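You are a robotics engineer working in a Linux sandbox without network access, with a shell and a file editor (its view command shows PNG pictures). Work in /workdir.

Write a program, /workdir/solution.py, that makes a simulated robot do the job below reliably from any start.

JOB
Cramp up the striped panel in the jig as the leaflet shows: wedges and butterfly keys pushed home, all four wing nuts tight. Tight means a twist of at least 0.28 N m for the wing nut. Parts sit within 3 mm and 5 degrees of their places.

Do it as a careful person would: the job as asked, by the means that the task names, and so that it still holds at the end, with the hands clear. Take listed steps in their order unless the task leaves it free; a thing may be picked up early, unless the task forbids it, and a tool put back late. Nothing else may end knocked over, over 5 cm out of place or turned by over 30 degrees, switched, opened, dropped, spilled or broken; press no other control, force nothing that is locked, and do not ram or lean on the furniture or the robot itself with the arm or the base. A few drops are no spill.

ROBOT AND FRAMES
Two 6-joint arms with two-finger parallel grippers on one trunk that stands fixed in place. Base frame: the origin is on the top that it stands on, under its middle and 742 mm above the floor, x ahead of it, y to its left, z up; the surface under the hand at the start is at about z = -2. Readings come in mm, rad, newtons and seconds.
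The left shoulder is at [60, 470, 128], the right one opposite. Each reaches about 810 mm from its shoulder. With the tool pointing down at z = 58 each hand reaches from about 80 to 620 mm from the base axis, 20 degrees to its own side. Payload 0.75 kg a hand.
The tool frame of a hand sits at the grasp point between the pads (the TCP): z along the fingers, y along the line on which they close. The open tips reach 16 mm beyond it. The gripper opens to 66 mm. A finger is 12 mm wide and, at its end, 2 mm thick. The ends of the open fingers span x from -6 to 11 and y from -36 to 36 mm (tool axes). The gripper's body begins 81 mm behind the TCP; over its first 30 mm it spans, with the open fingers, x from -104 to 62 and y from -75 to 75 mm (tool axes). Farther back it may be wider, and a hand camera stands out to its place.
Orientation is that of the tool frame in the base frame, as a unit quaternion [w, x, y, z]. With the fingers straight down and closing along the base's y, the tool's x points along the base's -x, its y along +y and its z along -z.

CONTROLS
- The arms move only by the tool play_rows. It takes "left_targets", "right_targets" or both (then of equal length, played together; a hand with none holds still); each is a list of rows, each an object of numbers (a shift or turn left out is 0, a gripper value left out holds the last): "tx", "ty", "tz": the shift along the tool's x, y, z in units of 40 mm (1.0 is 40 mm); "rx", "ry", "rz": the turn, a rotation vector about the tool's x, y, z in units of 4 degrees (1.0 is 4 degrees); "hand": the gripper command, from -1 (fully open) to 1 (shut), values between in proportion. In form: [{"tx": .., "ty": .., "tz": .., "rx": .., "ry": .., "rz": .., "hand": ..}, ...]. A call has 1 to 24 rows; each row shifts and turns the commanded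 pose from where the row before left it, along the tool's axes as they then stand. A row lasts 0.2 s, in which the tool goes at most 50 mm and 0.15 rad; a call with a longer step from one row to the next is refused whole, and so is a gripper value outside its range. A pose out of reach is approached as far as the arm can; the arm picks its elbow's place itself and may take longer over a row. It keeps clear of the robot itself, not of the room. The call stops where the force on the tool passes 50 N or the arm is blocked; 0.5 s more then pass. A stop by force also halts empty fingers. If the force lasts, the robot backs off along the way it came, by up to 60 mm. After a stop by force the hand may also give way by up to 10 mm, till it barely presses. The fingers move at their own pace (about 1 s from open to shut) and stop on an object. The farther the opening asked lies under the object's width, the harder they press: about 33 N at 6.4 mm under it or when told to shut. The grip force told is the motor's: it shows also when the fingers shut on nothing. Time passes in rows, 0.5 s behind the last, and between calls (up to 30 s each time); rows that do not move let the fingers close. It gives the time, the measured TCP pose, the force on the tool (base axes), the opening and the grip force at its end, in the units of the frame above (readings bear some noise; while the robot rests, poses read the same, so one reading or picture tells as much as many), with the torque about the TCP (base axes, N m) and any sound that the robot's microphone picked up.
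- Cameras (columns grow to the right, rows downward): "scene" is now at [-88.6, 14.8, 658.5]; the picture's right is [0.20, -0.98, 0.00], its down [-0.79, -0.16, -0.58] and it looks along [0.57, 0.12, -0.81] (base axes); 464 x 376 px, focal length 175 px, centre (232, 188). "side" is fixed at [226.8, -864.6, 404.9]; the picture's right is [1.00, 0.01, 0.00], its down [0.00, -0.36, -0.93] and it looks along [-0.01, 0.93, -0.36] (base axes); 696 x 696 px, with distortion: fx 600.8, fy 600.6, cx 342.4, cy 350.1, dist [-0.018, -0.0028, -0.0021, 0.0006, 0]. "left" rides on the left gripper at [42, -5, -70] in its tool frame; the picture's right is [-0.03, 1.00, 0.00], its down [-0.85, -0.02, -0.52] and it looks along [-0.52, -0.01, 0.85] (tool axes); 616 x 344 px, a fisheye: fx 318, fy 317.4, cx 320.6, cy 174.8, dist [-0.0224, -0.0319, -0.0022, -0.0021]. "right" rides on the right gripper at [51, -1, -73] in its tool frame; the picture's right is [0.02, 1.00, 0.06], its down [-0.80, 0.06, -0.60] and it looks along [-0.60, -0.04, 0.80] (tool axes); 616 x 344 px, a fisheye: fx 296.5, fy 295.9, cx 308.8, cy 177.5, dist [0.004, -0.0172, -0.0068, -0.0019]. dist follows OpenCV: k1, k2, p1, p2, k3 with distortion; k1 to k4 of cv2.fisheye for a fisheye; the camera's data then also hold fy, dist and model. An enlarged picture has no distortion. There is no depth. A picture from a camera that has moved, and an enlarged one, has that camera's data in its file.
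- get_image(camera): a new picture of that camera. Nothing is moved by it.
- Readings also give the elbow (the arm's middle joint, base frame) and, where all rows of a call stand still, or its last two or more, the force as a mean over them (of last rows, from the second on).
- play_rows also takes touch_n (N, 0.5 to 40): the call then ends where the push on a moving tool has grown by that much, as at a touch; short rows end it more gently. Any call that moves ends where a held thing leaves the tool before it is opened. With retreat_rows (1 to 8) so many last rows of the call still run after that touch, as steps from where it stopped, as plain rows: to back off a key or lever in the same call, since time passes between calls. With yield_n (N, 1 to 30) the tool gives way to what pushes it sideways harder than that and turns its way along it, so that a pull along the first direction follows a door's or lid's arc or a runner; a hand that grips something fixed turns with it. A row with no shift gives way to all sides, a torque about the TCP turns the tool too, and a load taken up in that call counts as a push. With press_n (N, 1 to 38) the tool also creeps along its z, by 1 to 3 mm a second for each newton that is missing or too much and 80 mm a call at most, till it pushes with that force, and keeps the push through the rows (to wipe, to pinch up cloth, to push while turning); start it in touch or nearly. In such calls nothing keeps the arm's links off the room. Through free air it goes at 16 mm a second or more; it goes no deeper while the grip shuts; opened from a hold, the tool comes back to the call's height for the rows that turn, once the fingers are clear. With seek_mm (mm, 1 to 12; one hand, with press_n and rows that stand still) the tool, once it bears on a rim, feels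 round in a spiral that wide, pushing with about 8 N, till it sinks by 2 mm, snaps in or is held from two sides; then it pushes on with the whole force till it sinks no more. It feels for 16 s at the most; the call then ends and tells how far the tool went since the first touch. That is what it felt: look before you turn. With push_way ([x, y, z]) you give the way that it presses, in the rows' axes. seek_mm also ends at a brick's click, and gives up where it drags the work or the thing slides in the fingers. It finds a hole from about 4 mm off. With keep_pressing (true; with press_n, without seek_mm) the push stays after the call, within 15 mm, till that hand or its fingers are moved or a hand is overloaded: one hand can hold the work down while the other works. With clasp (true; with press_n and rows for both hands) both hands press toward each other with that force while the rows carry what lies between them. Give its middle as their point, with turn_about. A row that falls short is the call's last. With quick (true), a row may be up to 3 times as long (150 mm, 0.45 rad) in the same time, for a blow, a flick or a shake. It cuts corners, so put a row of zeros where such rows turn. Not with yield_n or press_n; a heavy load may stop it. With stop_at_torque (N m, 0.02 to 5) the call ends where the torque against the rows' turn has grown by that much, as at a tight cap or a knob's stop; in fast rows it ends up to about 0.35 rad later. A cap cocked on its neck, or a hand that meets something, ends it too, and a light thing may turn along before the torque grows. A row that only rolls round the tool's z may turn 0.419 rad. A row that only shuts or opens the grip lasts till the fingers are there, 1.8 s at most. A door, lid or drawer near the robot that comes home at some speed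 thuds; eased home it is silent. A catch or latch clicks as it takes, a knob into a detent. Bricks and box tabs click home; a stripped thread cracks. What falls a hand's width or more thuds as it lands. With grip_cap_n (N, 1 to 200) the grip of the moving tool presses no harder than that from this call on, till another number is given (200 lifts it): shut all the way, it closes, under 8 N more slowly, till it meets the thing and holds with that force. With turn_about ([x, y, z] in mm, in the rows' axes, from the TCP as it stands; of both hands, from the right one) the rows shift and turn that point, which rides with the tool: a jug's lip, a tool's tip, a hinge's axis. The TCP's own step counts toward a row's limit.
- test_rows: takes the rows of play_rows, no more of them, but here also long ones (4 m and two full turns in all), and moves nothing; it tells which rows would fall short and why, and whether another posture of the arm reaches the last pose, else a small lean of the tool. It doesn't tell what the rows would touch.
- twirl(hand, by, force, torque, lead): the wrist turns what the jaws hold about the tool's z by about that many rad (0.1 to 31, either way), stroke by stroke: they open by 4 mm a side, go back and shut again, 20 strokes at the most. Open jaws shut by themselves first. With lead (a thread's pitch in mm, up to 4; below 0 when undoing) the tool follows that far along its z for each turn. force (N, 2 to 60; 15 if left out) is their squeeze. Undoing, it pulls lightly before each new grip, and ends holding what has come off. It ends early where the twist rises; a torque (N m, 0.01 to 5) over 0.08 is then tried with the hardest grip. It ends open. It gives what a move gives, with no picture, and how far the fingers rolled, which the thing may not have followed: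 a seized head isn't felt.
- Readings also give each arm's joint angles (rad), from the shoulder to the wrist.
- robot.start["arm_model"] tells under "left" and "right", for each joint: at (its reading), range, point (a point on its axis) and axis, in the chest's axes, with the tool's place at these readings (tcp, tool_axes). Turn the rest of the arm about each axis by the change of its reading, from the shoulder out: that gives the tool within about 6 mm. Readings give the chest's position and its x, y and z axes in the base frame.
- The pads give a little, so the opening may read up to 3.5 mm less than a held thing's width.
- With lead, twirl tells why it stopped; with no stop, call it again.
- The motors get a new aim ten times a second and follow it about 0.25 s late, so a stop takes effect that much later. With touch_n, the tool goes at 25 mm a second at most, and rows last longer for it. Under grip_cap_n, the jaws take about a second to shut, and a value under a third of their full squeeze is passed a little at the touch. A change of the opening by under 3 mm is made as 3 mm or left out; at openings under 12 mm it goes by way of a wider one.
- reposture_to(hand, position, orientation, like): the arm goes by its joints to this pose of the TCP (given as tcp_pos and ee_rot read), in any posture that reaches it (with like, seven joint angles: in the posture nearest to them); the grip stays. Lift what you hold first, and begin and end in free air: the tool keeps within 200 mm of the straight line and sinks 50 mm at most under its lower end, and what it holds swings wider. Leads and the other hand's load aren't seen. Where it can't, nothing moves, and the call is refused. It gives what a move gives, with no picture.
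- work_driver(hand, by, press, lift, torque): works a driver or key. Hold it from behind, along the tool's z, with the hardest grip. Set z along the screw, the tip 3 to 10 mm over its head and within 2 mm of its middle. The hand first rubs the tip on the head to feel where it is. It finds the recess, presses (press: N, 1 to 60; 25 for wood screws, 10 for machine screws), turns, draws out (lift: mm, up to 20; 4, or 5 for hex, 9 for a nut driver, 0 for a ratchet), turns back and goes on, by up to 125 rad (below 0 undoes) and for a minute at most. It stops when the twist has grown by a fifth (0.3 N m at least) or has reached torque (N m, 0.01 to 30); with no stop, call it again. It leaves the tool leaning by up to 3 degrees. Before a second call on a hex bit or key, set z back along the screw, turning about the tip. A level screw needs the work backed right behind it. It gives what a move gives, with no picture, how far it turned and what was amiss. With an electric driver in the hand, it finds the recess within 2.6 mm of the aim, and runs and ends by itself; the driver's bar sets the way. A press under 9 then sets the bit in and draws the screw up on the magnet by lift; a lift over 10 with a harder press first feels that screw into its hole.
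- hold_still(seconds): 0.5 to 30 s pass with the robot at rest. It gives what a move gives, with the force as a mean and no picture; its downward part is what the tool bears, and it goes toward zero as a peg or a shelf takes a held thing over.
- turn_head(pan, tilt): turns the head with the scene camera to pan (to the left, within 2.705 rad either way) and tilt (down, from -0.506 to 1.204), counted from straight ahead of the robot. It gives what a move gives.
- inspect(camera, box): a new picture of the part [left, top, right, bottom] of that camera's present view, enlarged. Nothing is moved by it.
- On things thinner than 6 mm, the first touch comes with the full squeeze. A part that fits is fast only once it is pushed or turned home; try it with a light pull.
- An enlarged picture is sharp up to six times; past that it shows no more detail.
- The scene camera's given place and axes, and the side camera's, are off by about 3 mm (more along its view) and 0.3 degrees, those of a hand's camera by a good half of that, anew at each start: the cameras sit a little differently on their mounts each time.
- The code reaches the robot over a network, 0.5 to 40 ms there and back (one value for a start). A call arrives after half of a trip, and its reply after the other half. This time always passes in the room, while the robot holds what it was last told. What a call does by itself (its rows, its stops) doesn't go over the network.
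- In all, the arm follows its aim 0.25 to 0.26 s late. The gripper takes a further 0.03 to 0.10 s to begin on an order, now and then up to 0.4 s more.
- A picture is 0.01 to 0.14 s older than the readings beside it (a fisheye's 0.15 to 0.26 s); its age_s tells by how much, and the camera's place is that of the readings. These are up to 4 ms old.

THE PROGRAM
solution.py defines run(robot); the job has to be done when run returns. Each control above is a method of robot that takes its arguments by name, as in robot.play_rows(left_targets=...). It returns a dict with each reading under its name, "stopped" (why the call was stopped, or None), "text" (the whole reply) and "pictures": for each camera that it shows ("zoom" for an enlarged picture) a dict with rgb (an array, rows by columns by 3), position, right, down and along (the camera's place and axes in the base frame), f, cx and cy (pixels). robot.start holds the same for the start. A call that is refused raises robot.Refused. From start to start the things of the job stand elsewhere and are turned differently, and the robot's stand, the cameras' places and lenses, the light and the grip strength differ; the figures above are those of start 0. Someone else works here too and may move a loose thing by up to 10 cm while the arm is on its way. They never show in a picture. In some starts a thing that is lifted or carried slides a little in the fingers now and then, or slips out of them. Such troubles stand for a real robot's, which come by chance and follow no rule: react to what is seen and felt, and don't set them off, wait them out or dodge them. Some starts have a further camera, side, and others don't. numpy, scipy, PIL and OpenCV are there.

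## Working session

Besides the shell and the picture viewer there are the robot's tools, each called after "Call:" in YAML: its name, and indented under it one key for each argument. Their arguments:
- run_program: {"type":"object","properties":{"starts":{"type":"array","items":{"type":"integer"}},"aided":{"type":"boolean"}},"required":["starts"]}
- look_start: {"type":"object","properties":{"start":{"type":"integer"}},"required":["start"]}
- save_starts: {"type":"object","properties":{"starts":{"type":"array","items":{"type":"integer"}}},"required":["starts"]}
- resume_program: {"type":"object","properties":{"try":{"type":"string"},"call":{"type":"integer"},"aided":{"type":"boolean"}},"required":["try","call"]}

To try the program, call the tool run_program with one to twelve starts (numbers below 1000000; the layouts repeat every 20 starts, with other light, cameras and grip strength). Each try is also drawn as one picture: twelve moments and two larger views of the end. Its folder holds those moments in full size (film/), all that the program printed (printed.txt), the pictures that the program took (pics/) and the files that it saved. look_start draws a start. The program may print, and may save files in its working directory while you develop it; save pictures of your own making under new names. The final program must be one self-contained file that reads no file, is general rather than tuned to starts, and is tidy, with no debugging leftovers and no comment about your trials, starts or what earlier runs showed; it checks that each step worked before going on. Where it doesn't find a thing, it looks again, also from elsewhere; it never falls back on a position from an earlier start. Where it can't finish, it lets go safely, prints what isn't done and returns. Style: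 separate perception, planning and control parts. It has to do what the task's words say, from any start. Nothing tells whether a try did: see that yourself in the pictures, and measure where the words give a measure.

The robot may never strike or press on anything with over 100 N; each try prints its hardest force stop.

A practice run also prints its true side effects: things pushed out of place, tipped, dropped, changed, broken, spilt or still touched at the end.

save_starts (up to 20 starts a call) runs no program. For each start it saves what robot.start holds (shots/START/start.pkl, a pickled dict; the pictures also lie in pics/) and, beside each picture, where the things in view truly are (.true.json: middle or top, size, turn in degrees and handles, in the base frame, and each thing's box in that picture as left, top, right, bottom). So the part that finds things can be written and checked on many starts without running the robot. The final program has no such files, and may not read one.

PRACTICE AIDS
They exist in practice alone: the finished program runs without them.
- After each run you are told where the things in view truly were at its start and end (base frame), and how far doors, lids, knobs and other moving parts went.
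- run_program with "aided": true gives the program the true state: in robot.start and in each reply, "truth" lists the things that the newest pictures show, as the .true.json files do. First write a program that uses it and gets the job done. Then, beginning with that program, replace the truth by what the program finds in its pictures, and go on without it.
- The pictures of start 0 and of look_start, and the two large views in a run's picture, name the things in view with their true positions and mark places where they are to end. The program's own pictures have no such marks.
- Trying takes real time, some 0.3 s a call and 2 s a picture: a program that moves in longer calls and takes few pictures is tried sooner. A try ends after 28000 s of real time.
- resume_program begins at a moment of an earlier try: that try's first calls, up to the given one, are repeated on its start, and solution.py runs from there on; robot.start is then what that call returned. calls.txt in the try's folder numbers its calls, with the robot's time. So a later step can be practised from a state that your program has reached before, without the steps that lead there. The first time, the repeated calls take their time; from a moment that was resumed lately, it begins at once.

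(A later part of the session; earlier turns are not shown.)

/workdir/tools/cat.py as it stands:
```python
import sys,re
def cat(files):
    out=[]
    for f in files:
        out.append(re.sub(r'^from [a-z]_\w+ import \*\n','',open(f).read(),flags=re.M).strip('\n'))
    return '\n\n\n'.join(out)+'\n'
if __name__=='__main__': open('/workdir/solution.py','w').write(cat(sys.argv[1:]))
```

```bash
cd /workdir && cat src/h_plan.py src/i_hands.py
```

```text
from g_eyes import *
# ======================================================================================
# PLANNING: grips, hand-overs and ways through the air
# ======================================================================================

DOWN = np.diag([-1.0, 1.0, -1.0, 1.0])
ROLL_RANGE, FORK_PLAY = 2.75, 25 * DEG


def pointing(at, tilt=0.0):
    """The tool with its fingertips at a pose's origin, pointing down its z and closing along its y."""
    return at @ pose(5 * abs(np.sin(tilt)) * Z, Y * tilt) @ DOWN @ pose(-FINGERTIP)


def parking(arm):
    x, y, _ = arm.kinematics.shoulder
    return flat(x + 260, y - 25, 290) @ DOWN


class Grip:
    """A way to hold a thing: the tool's pose in the thing's axes."""

    def __init__(self, at, tilt, width, cost=0.0):
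        self.tool, self.width = pointing(at, tilt), width
        self.cost = cost + (tilt / (10 * DEG)) ** 2


def grips_of(thing):
    scale = thing.scale
    across, along = (0, np.pi), (np.pi / 2, -np.pi / 2)
    yaws, width, heights, offsets = {
        "key": (across, 38, [14], [0]),
        "wedge": (along, 30, [54], [0]),
        "bar": (across, 28, [10, 15], [0, 25, -25, 50, -50]),
        "washer": (np.arange(12) * np.pi / 6, 24, [-1.5, 0.3], [0]),
        "nut": (along, 39, [5], [0]),
    }.get(thing.kind, (across, STAVE_WIDTH, [11.5], [0, 42, -42]))
    return [Grip(flat(offset * scale, 0, height * scale, yaw), tilt * DEG, width * scale, (offset / 15) ** 2 + 3 * k)
            for yaw in yaws for offset in offsets for k, height in enumerate(heights)
            for tilt in (0, 6, -6, 12, -12, 18, -18, 25, -25)]


def likenesses(thing, at):
    """The poses in which a thing does as well as in this one."""
    count = {"dark stave": 1, "washer": 12, "nut": 12}.get(thing.kind, 2)
    return [at @ flat(0, 0, 0, 2 * np.pi * k / count) for k in range(count)]


class Planner:
    """Keeps the hands and what they hold within reach and clear of the scene."""

    def __init__(self, scene, arms):
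        self.scene, self.arms = scene, arms

    @staticmethod
    def hand_points(arm, gap):
        points = [finger.shape.points[::9] + Y * side * gap / 2 for side, finger in zip((1, -1), arm.fingers)]
        return np.vstack(points + [arm.tool.shape.points])

    def clearance(self, points, but=(), table=True):
        """For each point, about how far it is from the nearest thing (30 mm at the most)."""
        room = np.minimum(30.0, points[:, 2] - self.scene.TABLE if table else np.full(len(points), 30.0))
        for thing in self.scene.things + self.scene.fixtures:
            if thing not in but:
                corners = apply(thing.pose, thing.shape.hull.corners)
                near = np.flatnonzero(((points > corners.min(0) - 30) & (points < corners.max(0) + 30)).all(1))
                if len(near):
                    room[near] = np.minimum(room[near], thing.shape.clearance(apply(inv(thing.pose), points[near])))
        return room

    def elbow_room(self, arm, joints):
        wall = self.scene.wall.pose
        return (wall[:3, 3] - arm.kinematics.heel(joints)) @ wall[:3, 1] - 42

    def strain(self, arm, joints):
        """How awkward a posture near the table is; infinite out of reach or against the robot itself."""
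        kinematics = arm.kinematics
        bend = joints[2] - kinematics.crank
        wrist = kinematics.wrist(joints)
        room = min(np.hypot(*(wrist - kinematics.shoulder)[:2]) - 175, np.hypot(*wrist[:2]) - 130)
        if (bend < 0.42 or room < 0 or self.elbow_room(arm, joints) < 15
                or (joints < kinematics.low + 0.25).any() or (joints > kinematics.high - 0.25).any()):
            return np.inf
        return (max(0.0, 1.0 - bend) / 0.22) ** 2 + (max(0.0, 20 - room) / 12) ** 2

    def within_reach(self, arm, tool):
        """The posture for a pose in the air, moved out or leant about the fingertips as far as the arm needs."""
        tip = apply(tool, FINGERTIP)
        hinge = unit(np.cross(tip - arm.kinematics.shoulder, Z))
        for _ in range(20):
            if self.elbow_room(arm, arm.calibration.joints(tool)) > 0:
                break
            tool = shifted(tool, 5 * np.cross(Z, hinge))
        for lean in np.arange(0, 50 * DEG, 2 * DEG):
            joints = arm.calibration.joints(swung(tool, tip, hinge * lean))
            if joints[2] - arm.kinematics.crank > 0.36:
                return joints
        raise Trouble(f"a place is out of the {arm.side} arm's reach")

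    def strains(self, arm, tools):
        """The strains of many poses that lie close together."""
        joints = arm.kinematics.joints(tools[0])
        error = arm.kinematics.tool(joints) @ inv(arm.calibration.tool(joints))
        return np.array([self.strain(arm, arm.kinematics.joints(shifted(error @ tool, 12 * Z))) for tool in tools])

    def crowding(self, arm, tool, gap, but):
        """What it costs that the hand comes near other things; infinite if it touches."""
        points = self.hand_points(arm, gap)
        room = (self.clearance(apply(tool, points), but, table=False) - (FINGERTIP[2] - points[:, 2]) * 0.08).min()
        return np.inf if room < -3 else (max(0.0, 6 - room) / 3) ** 2 + 15 * max(0.0, -room)

    def opening(self, arm, thing, at, grip):
        """(cost, gap) with which the fingers best come down round a thing at a pose."""
        if apply(at @ grip.tool, FINGERTIP)[2] < self.scene.TABLE - 0.7:
            return np.inf, 0.0
        return min((cost + self.crowding(arm, at @ grip.tool, gap, [thing]), gap)
                   for cost, gap in ((0, min(66.0, grip.width + 13)), (2, grip.width + 7)))

    def hops(self, thing, start, ends, arms):
        """The ways (cost, arm, grip, end) to carry a thing from one pose to one of some others."""
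        grips, found = grips_of(thing), []
        for arm in arms:
            first = self.strains(arm, [start @ grip.tool for grip in grips])
            pairs = [(cost + grip.cost, grip, end) for cost, grip in zip(first, grips) if cost < np.inf for end in ends]
            tools = [end @ grip.tool for _, grip, end in pairs]
            for (cost, grip, end), tool, last in zip(pairs, tools, self.strains(arm, tools) if tools else []):
                if last < np.inf:
                    looking_away = 1 + tool[:3, 0] @ np.tanh((self.scene.jig.place - tool[:3, 3]) / 150 * (1, 1, 0))
                    found.append((cost + last + 0.7 * looking_away, arm, grip, end))
        return sorted(found, key=lambda hop: hop[0])

    def best_hop(self, thing, start, ends, arms):
        best, crowded = (np.inf, None, None, None), {}
        for cost, arm, grip, end in self.hops(thing, start, ends, arms):
            if cost >= best[0]:
                break
            if (arm, grip) not in crowded:
                crowded[arm, grip] = self.opening(arm, thing, start, grip)[0]
            cost += crowded[arm, grip]
            if cost < best[0]:
                cost += self.crowding(arm, shifted(end @ grip.tool, 12 * Z), grip.width + 4, [thing])
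            if cost < best[0]:
                best = (cost, arm, grip, end)
        return best

    def resting_places(self, thing):
        """Free places on the table between the arms, the roomiest first."""
        found = []
        yaws = [np.pi / 2] if thing.size.max() > 100 else [0] if thing.kind == "washer" else np.arange(4) * np.pi / 4
        for x, y, yaw in itertools.product(range(92, 200, 12), range(-60, 61, 20), yaws):
            at = flat(x, y, self.scene.TABLE, yaw + yaw_of(self.scene.jig.pose))
            room = self.clearance(apply(at, thing.shape.points[::8]), [thing], table=False).min()
            if room > 8:
                found.append((room - abs(y) / 20 - abs(x - 150) / 10, at))
        return [at for _, at in sorted(found, key=lambda place: -place[0])[:4]]

    def next_hop(self, thing, goal):
        """(arm, grip, end, last): to the goal, or to a place where the other hand or grip takes over."""
        cost, *hop = self.best_hop(thing, thing.pose, likenesses(thing, goal), self.arms)
        last = True
        for place in self.resting_places(thing) if cost > 6 else []:
            to_there, *first = self.best_hop(thing, thing.pose, likenesses(thing, place), self.arms)
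            if to_there + 5 < cost:
                total = 5 + to_there + self.best_hop(thing, place, likenesses(thing, goal), self.arms)[0]
                if total < cost:
                    cost, hop, last = total, first, False
        if cost == np.inf:
            raise Trouble(f"no hand can get at the {thing.kind}")
        return (*hop, last)

    def handiest(self, things, goal):
        """The thing that is easiest to pick up; of dark staves, which fit one way round, one that lies so."""
        return min(things, key=lambda thing: self.best_hop(thing, thing.pose, [thing.pose], self.arms)[0]
                   + (thing.kind == "dark stave") * angle(thing.pose[:3, 0], goal[:3, 0]))

    def place_to_leave(self, arm):
        """A pose on the table for the held thing."""
        thing = arm.held
        ends = [end for place in self.resting_places(thing) for end in likenesses(thing, place)]
        strains = self.strains(arm, [end @ inv(thing.local) for end in ends]) if ends else [np.inf]
        if min(strains) == np.inf:
            raise Trouble(f"there is no place to put the {thing.kind}")
        return ends[np.argmin(strains)]

    def best_tool(self, at, gap, but=()):
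        """The best (arm, pose) for an empty hand that has its fingertips at a pose and closes along its y."""
        best = (np.inf, None, None)
        tilts = np.tile([0, 10, -10, 20, -20], 2)
        tools = [pointing(at @ flat(0, 0, 0, np.pi * (k < 5)), tilt * DEG) for k, tilt in enumerate(tilts)]
        for arm in self.arms:
            costs = self.strains(arm, tools) + (tilts / 10) ** 2 + [
                np.linalg.norm(difference(arm.tool.pose, tool) / np.repeat([150, 3], 3)) for tool in tools]
            for k in np.argsort(costs):
                if costs[k] < best[0] and (cost := costs[k] + self.crowding(arm, tools[k], gap, but)) < best[0]:
                    best = (cost, arm, tools[k])
        if best[1] is None:
            raise Trouble("no hand can get there")
        return best[1:]

    def fork(self, nut, arms=None):
        """The (arm, pose) with the fingers just behind a nut's wings and the wrist wound back."""
        choices, wings = [], apply(nut.pose, 14 * nut.scale * Z)
        for arm, lean in itertools.product(arms or self.arms, range(0, 22, 3)):
            hinge = unit(np.cross(wings - arm.kinematics.shoulder, Z))
            tools = [swung(pointing(flat(*wings - 8 * Z, yaw_of(nut.pose) + yaw + FORK_PLAY)), wings, hinge * lean * DEG)
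                     for yaw in (-np.pi / 4, 3 * np.pi / 4)]
            joints, tool = min(((arm.calibration.joints(tool), tool) for tool in tools),
                               key=lambda choice: (choice[0][5] + ROLL_RANGE) % (2 * np.pi))
            choices.append((self.strain(arm, np.r_[joints[:5], 0]) + (lean / 8) ** 2 - 0.1 * joints[2], arm, tool))
        cost, arm, tool = min(choices, key=lambda choice: choice[0])
        if cost == np.inf:
            raise Trouble("no hand can turn a nut")
        return arm, tool

    def room_along(self, arm, postures, gap):
        """The least clearance on a way, not counting what is near at its very ends."""
        points = self.hand_points(arm, gap)
        if arm.held:
            points = np.vstack([points, apply(arm.held.local, arm.held.shape.points[::9])])
        joints = [postures[0]] + [joints for a, b in itertools.pairwise(postures) for joints in arm.line(a, b, 0.4)]
        swept = np.array([apply(arm.calibration.tool(posture), points) for posture in joints])
        room = self.clearance(swept.reshape(-1, 3), [arm.held]).reshape(len(swept), -1).min(1)
        aside = np.minimum(*(np.linalg.norm((swept - swept[k])[..., :2], axis=-1).max(1) for k in (0, -1)))
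        return min(np.where(aside < 12, 30.0, room + (25 - 0.4 * aside).clip(0)).min(),
                   25 + 2 * min(self.elbow_room(arm, posture) for posture in joints[1:]))

    def way(self, arm, tool, gap):
        """Postures that take the tool to a pose: up, over and down, no higher than is needed."""
        start, end, best = arm.tool.pose, self.within_reach(arm, tool), (-np.inf, None)
        shoulder = arm.kinematics.shoulder
        for turn_aside in (False, True):
            for height in (0, 90, 120, 150, 175, 200, 240):
                up, down = ([self.within_reach(arm, shifted(at, Z * (height - at[2, 3])))] if height > at[2, 3] + 3 else []
                            for at in (start, tool))
                postures = up + down + [end]
                if turn_aside:
                    middle = arm.kinematics.joints(flat(shoulder[0] + 270, 0.75 * shoulder[1], max(height, 150)) @ DOWN)
                    postures = up + [np.r_[middle[:5], roll] for roll in (arm.joints[5], end[5])] + down + [end]
                room = self.room_along(arm, [arm.joints] + postures, gap)
                if room > 22:
                    return postures
                best = max(best, (room, postures), key=lambda way: way[0])
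        if best[0] < 6:
            raise Trouble(f"the {arm.side} arm has no clear way")
        return best[1]
from h_plan import *
# ======================================================================================
# CONTROL: what the hands can do, guided by sight
# ======================================================================================


class Hands:
    """Fetches, puts, pushes and turns things, with one arm at work and the other parked."""

    def __init__(self, robot):
        self.arms = [Arm(robot, side) for side in ("left", "right")]
        for arm in self.arms:
            arm.move([arm.calibration.joints(parking(arm))], 66)
            Eyes.find_fingers(arm)
        self.eyes = Eyes(robot, self.arms)
        self.scene = self.eyes.scene
        self.planner = Planner(self.scene, self.arms)

    # ---- through the air

    def travel(self, arm, tool, gap=None):
        for other in self.arms:
            if other is not arm:
                self.park(other)
        arm.move(self.planner.way(arm, tool, max(arm.gap, gap or 0)), gap)

    def park(self, arm):
        if np.linalg.norm(arm.tool.place - parking(arm)[:3, 3]) > 60:
            arm.move(self.planner.way(arm, parking(arm), arm.gap))

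    def lift(self, arm, by):
        arm.move([self.planner.within_reach(arm, shifted(arm.tool.pose, by * Z))], speed=0.3)

    def hover(self, arm, tool, slack):
        arm.settle(arm.calibration.tool(self.planner.within_reach(arm, tool)), slack)

    def clear(self):
        """Puts down what is held and takes both hands out of the way."""
        for arm in self.arms:
            if arm.held and not arm.holding:
                self.scene.lose(arm.held)
                arm.held = None
            if arm.tip[2] < 130:
                self.lift(arm, 50)
            if arm.held:
                self.put_down(arm, self.planner.place_to_leave(arm))
            self.park(arm)

    # ---- looking

    def sight(self, thing, doubt):
        """Looks at a thing from close by, if need be from other sides too; tells whether it is there."""
        over = np.r_[thing.middle[:2], thing.corners[:, 2].max() + 25]
        arm = min(self.arms, key=lambda arm: np.linalg.norm(arm.tip - over))
        if np.linalg.norm(arm.tip - over) < 50 and thing in self.eyes.look(arm, {thing: doubt}):
            return True
        for yaw in (0, np.pi / 2):
            arm, tool = self.planner.best_tool(flat(*over, yaw_of(thing.pose) + yaw), 50)
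            self.travel(arm, tool, 50)
            if thing in self.eyes.look(arm, {thing: doubt}):
                return True
        return False

    def see_held(self, arm):
        if arm.held not in self.eyes.look(arm) and arm.held not in self.eyes.look(arm, row=170):
            raise Trouble(f"the {arm.held.kind} is not held as it should be")

    # ---- fetching

    def fetch(self, arm, thing, grip):
        doubt = spread(thing.pose, pose(thing.middle), [4, 4, 0.2, 0, 0, 5 / thing.size.max()])
        over = thing.corners[:, 2].max() - apply(thing.pose @ grip.tool, FINGERTIP)[2]
        self.travel(arm, shifted(thing.pose @ grip.tool, (over + 35) * Z), self.planner.opening(arm, thing, thing.pose, grip)[1])
        for height, slack in ((over + 6, (2, 3, 0.02, 0.02)), (0, (1, min(1.5, over / 6), 0.012, 0.015))):
            if thing not in self.eyes.look(arm, {thing: doubt}, row=170):
                self.scene.lose(thing)
                raise Trouble(f"the {thing.kind} is not where it was")
            self.hover(arm, shifted(thing.pose @ grip.tool, height * Z), slack)
        arm.set_gap(0)
        if abs(arm.gap - grip.width + 1.5) > 3.5:
            arm.set_gap(grip.width + 8)
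            raise Trouble(f"the {thing.kind} is not in the fingers")
        arm.take(thing)
        off = difference(inv(thing.local), grip.tool)
        thing.local = inv(nudged(inv(thing.local), off * (0, 1, 0, 1, 0, 1)))
        self.lift(arm, 40 if thing.kind == "wedge" else 30)
        self.see_held(arm)

    def bring(self, thing, goal):
        """Picks a thing up in a grip that can take it to the goal; gives the arm and the pose to end in."""
        for _ in range(3):
            arm, grip, end, last = self.planner.next_hop(thing, goal)
            self.fetch(arm, thing, grip)
            if last:
                return arm, end
            self.put_down(arm, end)
        raise Trouble(f"the {thing.kind} can't be brought to its place")

    # ---- putting

    def carry(self, arm, at):
        self.travel(arm, at @ inv(arm.held.local))

    def align(self, arm, at, slack=0.5):
        """Brings the held thing to a pose by sight."""
        thing = arm.held
        turn = slack / thing.size[:2].max()
        slacks = np.array([slack, 1.2, min(0.02, max(0.006, 2 * turn)), max(0.004, turn)])
        for _ in range(3):
            self.see_held(arm)
            before = thing.place
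            arm.settle(at @ inv(thing.local), slacks, thing.local[:3, 3])
            if np.linalg.norm(thing.place - before) < 4 * slack:
                return

    @staticmethod
    def lower(arm, at, force, pace=4.0):
        """Bears down on the held thing at a pose."""
        arm.bear(at @ inv(arm.held.local), -force * Z, point=arm.held.local[:3, 3], pace=pace)

    @staticmethod
    def comes_up(arm):
        """Pulls lightly at the held thing; tells whether it follows."""
        before = arm.tip[2]
        arm.bear(shifted(arm.tool.pose, 3 * Z), 4 * Z)
        return arm.tip[2] - before > 2

    def feel(self, arm, at):
        """Bears lightly on the held thing, wiggling it round a pose, till it sinks below that; tells whether it did."""
        thing, bias = arm.held, np.zeros(3)
        for k, force in enumerate(np.linspace(3, 6, 7)):
            self.lower(arm, shifted(at, bias + min(k, 1) * rot(2.4 * k * Z)[0]), force, pace=3)
            if k % 3 == 2:
                self.see_held(arm)
            off = thing.place - at[:3, 3]
            if off[2] < (-0.2 if k > 1 else -1.5):
                return True
            bias = (bias - 0.6 * off * (1, 1, 0)).clip(-2, 2)
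        return False

    def work_down(self, arm, end, forces, enough):
        """Wiggles a thing that has entered its place down, with one force after another, till it is so near its end."""
        thing = arm.held
        entered = apply(inv(end), thing.place).clip(-0.8, 0.8) * (1, 1, 0)
        for k, force in enumerate(forces):
            self.lower(arm, end @ pose(entered + 0.6 * min(k, 1) * rot(2.4 * k * Z)[0]), force, pace=3 + force / 4)
            if thing.place[2] - end[2, 3] < enough:
                return

    def insert(self, arm, end, depth):
        """Feeds the held thing into or onto its place, which it meets so high above its end."""
        self.carry(arm, end @ pose((depth + 25) * Z))
        for _ in range(4):
            self.align(arm, end @ pose((depth + 3) * Z))
            if self.feel(arm, end @ pose((depth - 1) * Z)) or np.abs(apply(inv(end), arm.held.place)[:2]).max() < 0.5:
                return
            self.lift(arm, 8)
        raise Trouble(f"the {arm.held.kind} does not go in")

    def release(self, arm, at=None):
        """Lets go of the held thing, which is taken to stay where it is or to come to rest at a pose."""
        thing, arm.held = arm.held, None
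        thing.attach(None)
        thing.pose = thing.pose if at is None else at
        arm.set_gap(arm.gap + 7)
        self.lift(arm, 30)

    def put_down(self, arm, at):
        self.carry(arm, shifted(at, 35 * Z))
        self.eyes.look(arm)
        self.hover(arm, shifted(at, 10 * Z) @ inv(arm.held.local), (2, 2, 0.02, 0.03))
        self.lower(arm, at, 3)
        self.release(arm, shifted(at, (arm.held.place - at[:3, 3]) * (1, 1, 0)))

    # ---- pushing and turning

    def push(self, thing, touch, way, force, run=7.0):
        """Pushes a thing with the shut fingertips, which set off so far before the pose where they are to end."""
        arm, start = self.planner.best_tool(shifted(touch, -run * way), 0, [thing])
        self.travel(arm, shifted(start, 30 * Z), 0)
        self.eyes.look(arm)
        arm.settle(start, (1.5, 1, 0.02, 0.03))
        arm.bear(shifted(start, run * way), force * way)
        arm.bear(shifted(start, (run - 5) * way), 0 * way, pace=10)
        arm.move([self.planner.within_reach(arm, shifted(arm.tool.pose, 30 * Z))], speed=0.3)

    def fork(self, nut):
        """Brings open fingers down on both sides of a nut, ready to turn it; gives the arm."""
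        arm, tool = self.planner.fork(nut)
        if np.linalg.norm(arm.tip - apply(tool, FINGERTIP)) > 8:
            self.travel(arm, shifted(tool, 35 * Z), nut.size[0] + 12)
            self.eyes.look(arm)
            self.hover(arm, shifted(tool, 20 * Z), (2, 3, 0.03, 0.1))
        else:
            arm.spin(tool, arm.calibration.joints(tool)[5])
        arm.settle(tool, (2, 2, 0.03, 0.1))
        if nut not in self.eyes.look(arm, {nut: [0.3, 0.3, 1.5, 0.01, 0.01, 0.4]}):
            raise Trouble("a nut is not to be seen on its stud")
        arm.settle(self.planner.fork(nut, [arm])[1], (1.5, 1.5, 0.03, 0.1), tries=3)
        return arm

    def unfork(self, arm):
        self.lift(arm, 35)

    @staticmethod
    def stroke(arm, nut, by, twist, free=0.0):
        """Drives a nut by its wings so far, or till the wrist reads that twist; tells whether it did.

        free is how far the nut is sure to run without bearing.
        """
        start, lead = arm.tool.pose, arm.aim - arm.joints
        end, done = min(by + FORK_PLAY, ROLL_RANGE - arm.joints[5]), 0.0
        arm.set_gap(16 * nut.scale + 4.5)
        while done < end - 0.01 and arm.twist < twist:
            before, done = done, min(end, max(free, done + (0.3 if arm.twist < 0.25 else 0.1)))
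            arm.spin(start, (before, done), lead)
        tight = arm.twist >= twist
        turn = max(0.0, done - FORK_PLAY)
        nut.pose = nut.pose @ flat(0, 0, -PITCH * turn / (2 * np.pi), -turn)
        arm.spin(start, (done, done - 0.25), 0)
        arm.set_gap(nut.size[0] + 12)
        return tight
```

```bash
cd /workdir && cat src/j_job.py exp/dev.py tools/mk.py
```

```text
from i_hands import *
# ======================================================================================
# THE JOB: the leaflet's steps, each checked and, if need be, done again
# ======================================================================================


class Job:
    def __init__(self, robot):
        self.hands = Hands(robot)
        self.eyes, self.scene, self.planner = self.hands.eyes, self.hands.scene, self.hands.planner
        self.seats = seats_of(self.scene.jig)

    def steps(self):
        staves, wedges, keys, bars, washers, nuts = self.seats
        stages = [(self.lay_stave, staves), (self.line_up, staves), (self.drive_wedge, wedges), (self.set_key, keys),
                  (self.push_home, keys), (self.slip_on, bars + washers), (self.start_nut, nuts), (self.run_down, nuts),
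                  (self.tighten, nuts[::-1] + nuts[1:]), (self.push_home, keys + wedges)]
        return [(step, seat) for step, seats in stages for seat in seats]

    def do(self):
        steps = self.steps()
        for k, (step, seat) in enumerate(steps):
            try:
                self.attempt(step, seat)
            except Trouble as trouble:
                left = dict.fromkeys(f"{step.__name__.replace('_', ' ')} ({seat.kind})" for step, seat in steps[k:])
                print(f"Stopped, because {trouble}. Not done: {', '.join(left)}.")
                break
        self.hands.clear()

    def attempt(self, step, seat, tries=4):
        for left in reversed(range(tries)):
            try:
                return step(seat)
            except Trouble:
                if not left:
                    raise
            self.hands.clear()
            self.scene.find_all(self.eyes.panorama())

    # ---- finding and checking

    def loose(self, kind):
        seated = [seat.thing for seats in self.seats for seat in seats]
        return [thing for thing in self.scene.of(kind) if thing not in seated]

    def bring(self, seat, goal):
        if not self.loose(seat.kind):
            self.hands.clear()
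            self.scene.find_all(self.eyes.panorama())
        if not self.loose(seat.kind):
            raise Trouble(f"no loose {seat.kind} is to be seen")
        return self.hands.bring(self.planner.handiest(self.loose(seat.kind), goal), goal)

    def leave(self, arm, seat, at=None):
        seat.thing = arm.held
        self.hands.release(arm, at)

    def check(self, seat, slack, doubt=(1, 1, 2, 0.01, 0.01, 0.01)):
        """Sees that a part is within so much (x, y, z) of its seat; gives how far it is off."""
        thing = seat.thing
        if not self.hands.sight(thing, doubt):
            self.scene.lose(thing)
        elif (np.abs(seat.offset) < slack).all() and seat.lean < 6 * DEG:
            return seat.offset
        seat.thing = None
        raise Trouble(f"the {seat.kind} is not in its place")

    # ---- the steps

    def lay_stave(self, seat):
        """Lays a stave a little short of its place, for the finger's sake, and pushes it up."""
        hands, scale, way = self.hands, self.scene.scale, self.scene.jig.pose[:3, 0]
        if not seat.thing:
            last = seat is self.seats[0][-1]
            arm, end = self.bring(seat, shifted(seat.pose, -way * scale * (2.3 if last else 10)))
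            hands.carry(arm, shifted(end, 45 * Z))
            hands.align(arm, shifted(end, 24 * Z), 0.8)
            hands.lower(arm, shifted(end, 8 * last * Z), 0 if last else 1)
            self.leave(arm, seat, end)
        for _ in range(3):
            short = -self.check(seat, (20, 4, 6), (1, 3, 2, 0.02, 0.01, 0.01))[0]
            if short < 0.8:
                return
            touch = pose(seat.pose[:3, 3], self.scene.jig.pose[:3, :3]) @ flat(-STAVE_WIDTH / 2 * scale - 5, 0, 20 * scale - 8)
            hands.push(seat.thing, touch, way, 5, short + 7)
            seat.thing.pose = shifted(seat.thing.pose, short * way)
        raise Trouble("a stave does not close up")

    def line_up(self, seat):
        """Pushes a stave endwise against a side rail, so that the pockets face each other squarely."""
        scale, jig = self.scene.scale, self.scene.jig
        way = far_side(jig) * jig.pose[:3, 1]
        self.hands.push(seat.thing, shifted(seat.pose, (20 * scale - 5) * Z - (140 * scale + 5) * way), way, 4)

    def drive_wedge(self, seat):
        self.drive_in(seat, PANEL_TOP - WEDGE_HOME, 22)

    def set_key(self, seat):
        self.drive_in(seat, POCKET_DEPTH, 20)

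    def drive_in(self, seat, depth, force):
        hands = self.hands
        if not seat.thing:
            arm, end = self.bring(seat, seat.pose)
            hands.insert(arm, end, depth * self.scene.scale)
            hands.work_down(arm, end, (1, 4, 8, 12, 16), 3)
            hands.lower(arm, end, force, pace=8)
            hands.lower(arm, arm.held.pose, 2, pace=10)
            self.leave(arm, seat)
        self.push_home(seat)

    def push_home(self, seat):
        thing = seat.thing
        for force in (18, 26, 0):
            high = self.check(seat, (3, 3, 12))[2]
            if high < (1.2 if force else 2.5):
                return
            if force:
                self.hands.push(thing, thing.pose @ pose((thing.size[2] - high) * Z), -Z, force, high + 6)
                thing.pose = shifted(thing.pose, -high * Z)
        raise Trouble(f"the {seat.kind} does not go home")

    def slip_on(self, seat):
        hands = self.hands
        if not seat.thing:
            arm, end = self.bring(seat, seat.pose)
            hands.insert(arm, end, STUD_TOP * self.scene.scale + self.scene.jig.place[2] - end[2, 3])
            hands.work_down(arm, end, (1, 2, 4, 6, 8, 10), 3.5)
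            hands.lower(arm, end, 10 if seat.kind == "bar" else 1)
            hands.lower(arm, arm.held.pose, 1)
            self.leave(arm, seat, end)
        self.check(seat, (3, 3, 4))

    def start_nut(self, seat):
        """Sets a nut on its stud and turns it till the thread holds it against a light pull."""
        hands = self.hands
        if not seat.thing:
            arm, end = self.bring(seat, shifted(seat.pose, (STUD_TOP - WASHER_TOP) * self.scene.scale * Z))
            start = end @ flat(0, 0, 0, 15 * DEG)
            hands.carry(arm, shifted(start, 25 * Z))
            for k in range(6):
                aim = shifted(start, 0.8 * (k > 1) * rot(2.4 * k * Z)[0])
                hands.align(arm, shifted(aim, 4 * Z))
                hands.lower(arm, shifted(aim, -Z), 4, pace=2)
                hands.lower(arm, arm.held.pose @ flat(0, 0, 0, -40 * DEG), 4, pace=8)
                taken = arm.held.pose
                if not hands.comes_up(arm):
                    break
            else:
                raise Trouble("a nut does not take on its thread")
            hands.lower(arm, taken, 1)
            self.leave(arm, seat, flat(*end[:2, 3], taken[2, 3], yaw_of(taken)))
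        self.check(seat, (2, 2, 11), (0.5, 0.5, 2, 0.01, 0.01, 0.3))

    def run_down(self, seat):
        """Turns a nut till it nearly bears: alone on its bar, it would tip that up."""
        nut = seat.thing
        for _ in range(16):
            arm = self.hands.fork(nut)
            by = (seat.offset[2] - 0.5) / PITCH * 2 * np.pi
            if by < 1 or self.hands.stroke(arm, nut, by, SNUG, by - 4):
                return self.hands.unfork(arm)
        raise Trouble("a nut does not run down")

    def tighten(self, seat):
        nut = seat.thing
        for _ in range(8):
            arm = self.hands.fork(nut)
            if self.hands.stroke(arm, nut, 2 * np.pi, TIGHT):
                self.hands.unfork(arm)
                return self.check(seat, (2, 2, 2.5), (0.5, 0.5, 2, 0.01, 0.01, 0.3))
        raise Trouble("a nut does not get tight")


def run(robot):
    try:
        job = Job(robot)
    except Trouble as trouble:
        print(f"Nothing is done, because {trouble}.")
    else:
        job.do()
import pickle, base64, zlib, io, os, traceback, sys
np.set_printoptions(precision=2, suppress=True, linewidth=220)
_LOG = open('log.txt', 'w'); _DATA = []; _T0 = time.time(); os.makedirs('v', exist_ok=True)
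class _Bot:
    def __init__(s, robot, n=0): s.r = robot; s.n = n; s.start = robot.start; s.Refused = robot.Refused; s.t = 0
    def __getattr__(s, name):
        def call(**kw):
            out = getattr(s.r, name)(**kw); s.n += 1; s.t = out.get('time_s', s.t); s.last = out
            extra = [l for l in out['text'].split('\n') if l and not l.startswith(('time_s', 'left', 'right', 'chest', 'head', 'stops so'))]
            if extra and name not in ('inspect', 'get_image'): log('TEXT', extra, out['stopped'])
            return out
        return call
def log(*a): print(f'[{BOT.n} {BOT.t:.0f}s]', *a, file=_LOG, flush=True)
def _fmt(d): return np.r_[d[:3], d[3:] / DEG].round(1)
def _wrap(cls, name):
    def deco(f):
        old = getattr(cls, name)
        setattr(cls, name, lambda self, *a, **k: f(old, self, *a, **k))
    return deco
def _overlay(view, things, name):
    im = view.rgb[..., ::-1].astype(float); im = np.ascontiguousarray((255 * (im / 255) ** 0.7).astype(np.uint8))
    for t in things:
        o = Outline(view, t, things, 6)
        for p, s in zip(o.pixels, o.support()):
            cv2.circle(im, tuple(np.rint(p * 16).astype(int)), 12, (0, 255, 0) if s > .4 else (0, 0, 255), -1, cv2.LINE_AA, 4)
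    cv2.putText(im, name, (5, 20), 0, .6, (0, 255, 255), 2); return im
def _save(view, things, arm=None):
    cv2.imwrite(f'v/{BOT.n:04d}.jpg', view.rgb[..., ::-1], [cv2.IMWRITE_JPEG_QUALITY, 95])
    _DATA.append(('view', BOT.n, dict(f=view.f, centre=view.centre, cam=view.camera.pose, things=[(t.kind, t.scale, t.pose) for t in things],
                                      tool=arm and arm.tool.pose, gap=arm and arm.gap, joints=arm and arm.joints, side=arm and arm.side)))
@_wrap(Arm, 'picture')
def _(old, self, *a, **k):
    global VIEW
    VIEW = old(self, *a, **k); return VIEW
@_wrap(Eyes, 'panorama')
def _(old, self, *a, **k):
    v = old(self, *a, **k); _save(v, []); return v
@_wrap(Calibration, 'learn')
def _(old, self, joints, tool, cov):
    _DATA.append(('learn', BOT.n, self.kinematics.shoulder[1] > 0, joints, tool, cov, self.tool(joints), self.doubt(joints))); old(self, joints, tool, cov)
@_wrap(Eyes, 'look')
def _(old, self, arm, *a, **k):
    before = arm.tool.pose; held = arm.held; hb = held and held.local; un = (a[0] if a else k.get('unsure')) or {}; ub = {t: t.pose for t in un}; t0 = time.process_time()
    out = old(self, arm, *a, **k); t0 = time.process_time() - t0
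    _save(VIEW, self.scene.things, arm)
    def sup(t): s, n = Fit([VIEW], [t], {}, self.scene.things).support(); return f'{s:.2f}/{n}'
    log(' look', arm.side[0], 'dtool', _fmt(difference(before, arm.tool.pose)), 'seen', len(out), 'jig', sup(self.scene.jig),
        *(['held', sup(held), _fmt(difference(hb, held.local)), 'injig', _fmt(difference(self.scene.jig.pose, held.pose) / np.repeat([self.scene.scale, 1], 3))] if held else []),
        *[f'{t.kind} {sup(t)} {_fmt(difference(p, t.pose))} injig {_fmt(difference(self.scene.jig.pose, t.pose) / np.repeat([self.scene.scale, 1], 3))}' for t, p in ub.items()], f'{t0:.1f}s')
    return out
@_wrap(Arm, 'play')
def _(old, self, aims, *a, **k):
    q0, a0 = self.joints, self.aim
    try: return old(self, aims, *a, **k)
    finally: _DATA.append(('play', BOT.n, self.side, q0, a0, np.array(aims), self.joints, self.force, self.moment, self.gap, None))
@_wrap(Arm, 'settle')
def _(old, self, tool, *a, **k):
    n = BOT.n; out = old(self, tool, *a, **k)
    log(' settle', BOT.n - n, 'calls', out, (self.tip - apply(tool, FINGERTIP)).round(1), _fmt(difference(tool, self.tool.pose))[3:], 'bend', round(self.joints[2] - self.kinematics.crank, 2)); return out
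@_wrap(Arm, 'bear')
def _(old, self, tool, force, *a, **k):
    out = old(self, tool, force, *a, **k); log(' bear', np.round(force, 1), 'off', (self.tip - apply(tool, FINGERTIP)).round(1), _fmt(difference(tool, self.tool.pose))[3:], 'F', self.force, 'gap', self.gap); return out
@_wrap(Arm, 'set_gap')
def _(old, self, gap, *a, **k):
    out = old(self, gap, *a, **k); log(' gap', round(gap, 1), '->', self.gap, BOT.last[self.side + '_grasp_force'], 'N'); return out
@_wrap(Planner, 'next_hop')
def _(old, self, thing, *a, **k):
    t0 = time.process_time(); out = old(self, thing, *a, **k)
    log('HOP', thing.kind, thing.place.round(), out[0].side, 'cost', round(out[1].cost, 1), 'to', out[2][:3, 3].round(), out[3], f'{time.process_time() - t0:.1f}s'); return out
@_wrap(Planner, 'way')
def _(old, self, arm, *a, **k):
    t0 = time.process_time(); out = old(self, arm, *a, **k)
    log(' way', arm.side[0], [arm.calibration.tool(q)[:3, 3].round().astype(int).tolist() for q in out], f'{time.process_time() - t0:.1f}s'); return out
def _noted(step):
    def f(seat):
        try: return step(seat)
        except Trouble as e:
            log('TROUBLE', e); print('TROUBLE', BOT.n, step.__name__, str(e)[:120]); raise
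    return f
@_wrap(Job, 'check')
def _(old, self, seat, *a, **k):
    out = old(self, seat, *a, **k); log('CHECK', seat.kind, out.round(1), round(seat.lean / DEG, 1)); return out
_stroke = Hands.stroke
def _st(arm, nut, by, *a):
    n = len(_DATA); out = _stroke(arm, nut, by, *a); P = [d for d in _DATA[n:] if d[0] == 'play']
    log('STROKE', round(by, 2), out, 'lean', round(angle(arm.tool.pose[:3, 2], -Z) / DEG), ' '.join(f'{d[6][5]:.2f}:{-d[8] @ arm.kinematics.tool(d[6])[:3, 2]:.2f}' for d in P[:-1]), 'F', max(np.linalg.norm(d[7]) for d in P).round(), 'gap', P[-3][9]); return out
Hands.stroke = staticmethod(_st)
class _P(pickle.Pickler):
    def persistent_id(s, o):
        if o is BOT: return 'bot'
        if isinstance(o, type) and globals().get(o.__name__) is o and o.__module__ == __name__: return ('cls', o.__name__)
        if isinstance(o, Shape):
            for t in JOB.scene.things:
                if t.shape is o: return ('shape', t.kind, t.scale)
class _U(pickle.Unpickler):
    def persistent_load(s, p): return BOT if p == 'bot' else globals()[p[1]] if p[0] == 'cls' else shape_of(*p[1:])
def run(robot):
    global BOT, JOB
    BOT = _Bot(robot); first = 0
    try:
        if robot.start.get('time_s', 1) > 0:
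            JOB, first, BOT.n = _U(io.BytesIO(zlib.decompress(base64.b64decode(STATE)))).load()
        else:
            JOB = Job(BOT)
            log('scale', JOB.scene.scale, 'jig', JOB.scene.jig.place, yaw_of(JOB.scene.jig.pose) / DEG, len(JOB.scene.things), 'mounts', [_fmt(difference(np.eye(4), a.mount.local)) for a in JOB.hands.arms])
        for k, (step, *arguments) in list(enumerate(JOB.steps()))[first:LAST] + [(min(LAST, len(JOB.steps())), (EXTRA,))]:
            b = io.BytesIO(); _P(b).dump((JOB, k, BOT.n)); open(f'state_{k:02d}_{BOT.n}.txt', 'wb').write(base64.b64encode(zlib.compress(b.getvalue())))
            log('ST' + 'EP', k, step.__name__, [(a.kind, (difference(JOB.scene.jig.pose, a.pose)[:2] / JOB.scene.scale).round()) for a in arguments], f'real {time.time() - _T0:.0f}'); JOB.attempt(_noted(step), *arguments) if arguments else step()
        JOB.hands.clear(); print('DONE', BOT.n, round(time.time() - _T0))
    except Exception as e:
        log(traceback.format_exc()); print('FAIL', BOT.n, repr(e))
    pickle.dump(_DATA, open('data.pkl', 'wb'))
def EXTRA(): pass
"""mk.py [last=N] [state=runs/x:K] [extra=exp/file.py] [final]"""
import sys,glob
from cat import cat
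o=dict((a.split('=')+[''])[:2] for a in sys.argv[1:])
files=sorted(glob.glob('/workdir/src/?_*.py'))
if 'final' in o: s=cat(files)
else:
    s=cat(files+['/workdir/exp/dev.py']+([o['extra']] if 'extra' in o else []))+f"LAST={o.get('last',99)}\n"
    if 'state' in o:
        d,k=o['state'].split(':');f=glob.glob(f'/workdir/runs/{d}/state_{int(k):02d}_*')[0];s+=f"STATE={open(f).read()!r}\n";print('resume call',f.split('_')[-1][:-4])
open('/workdir/solution.py','w').write(s);compile(s,'s','exec')
```

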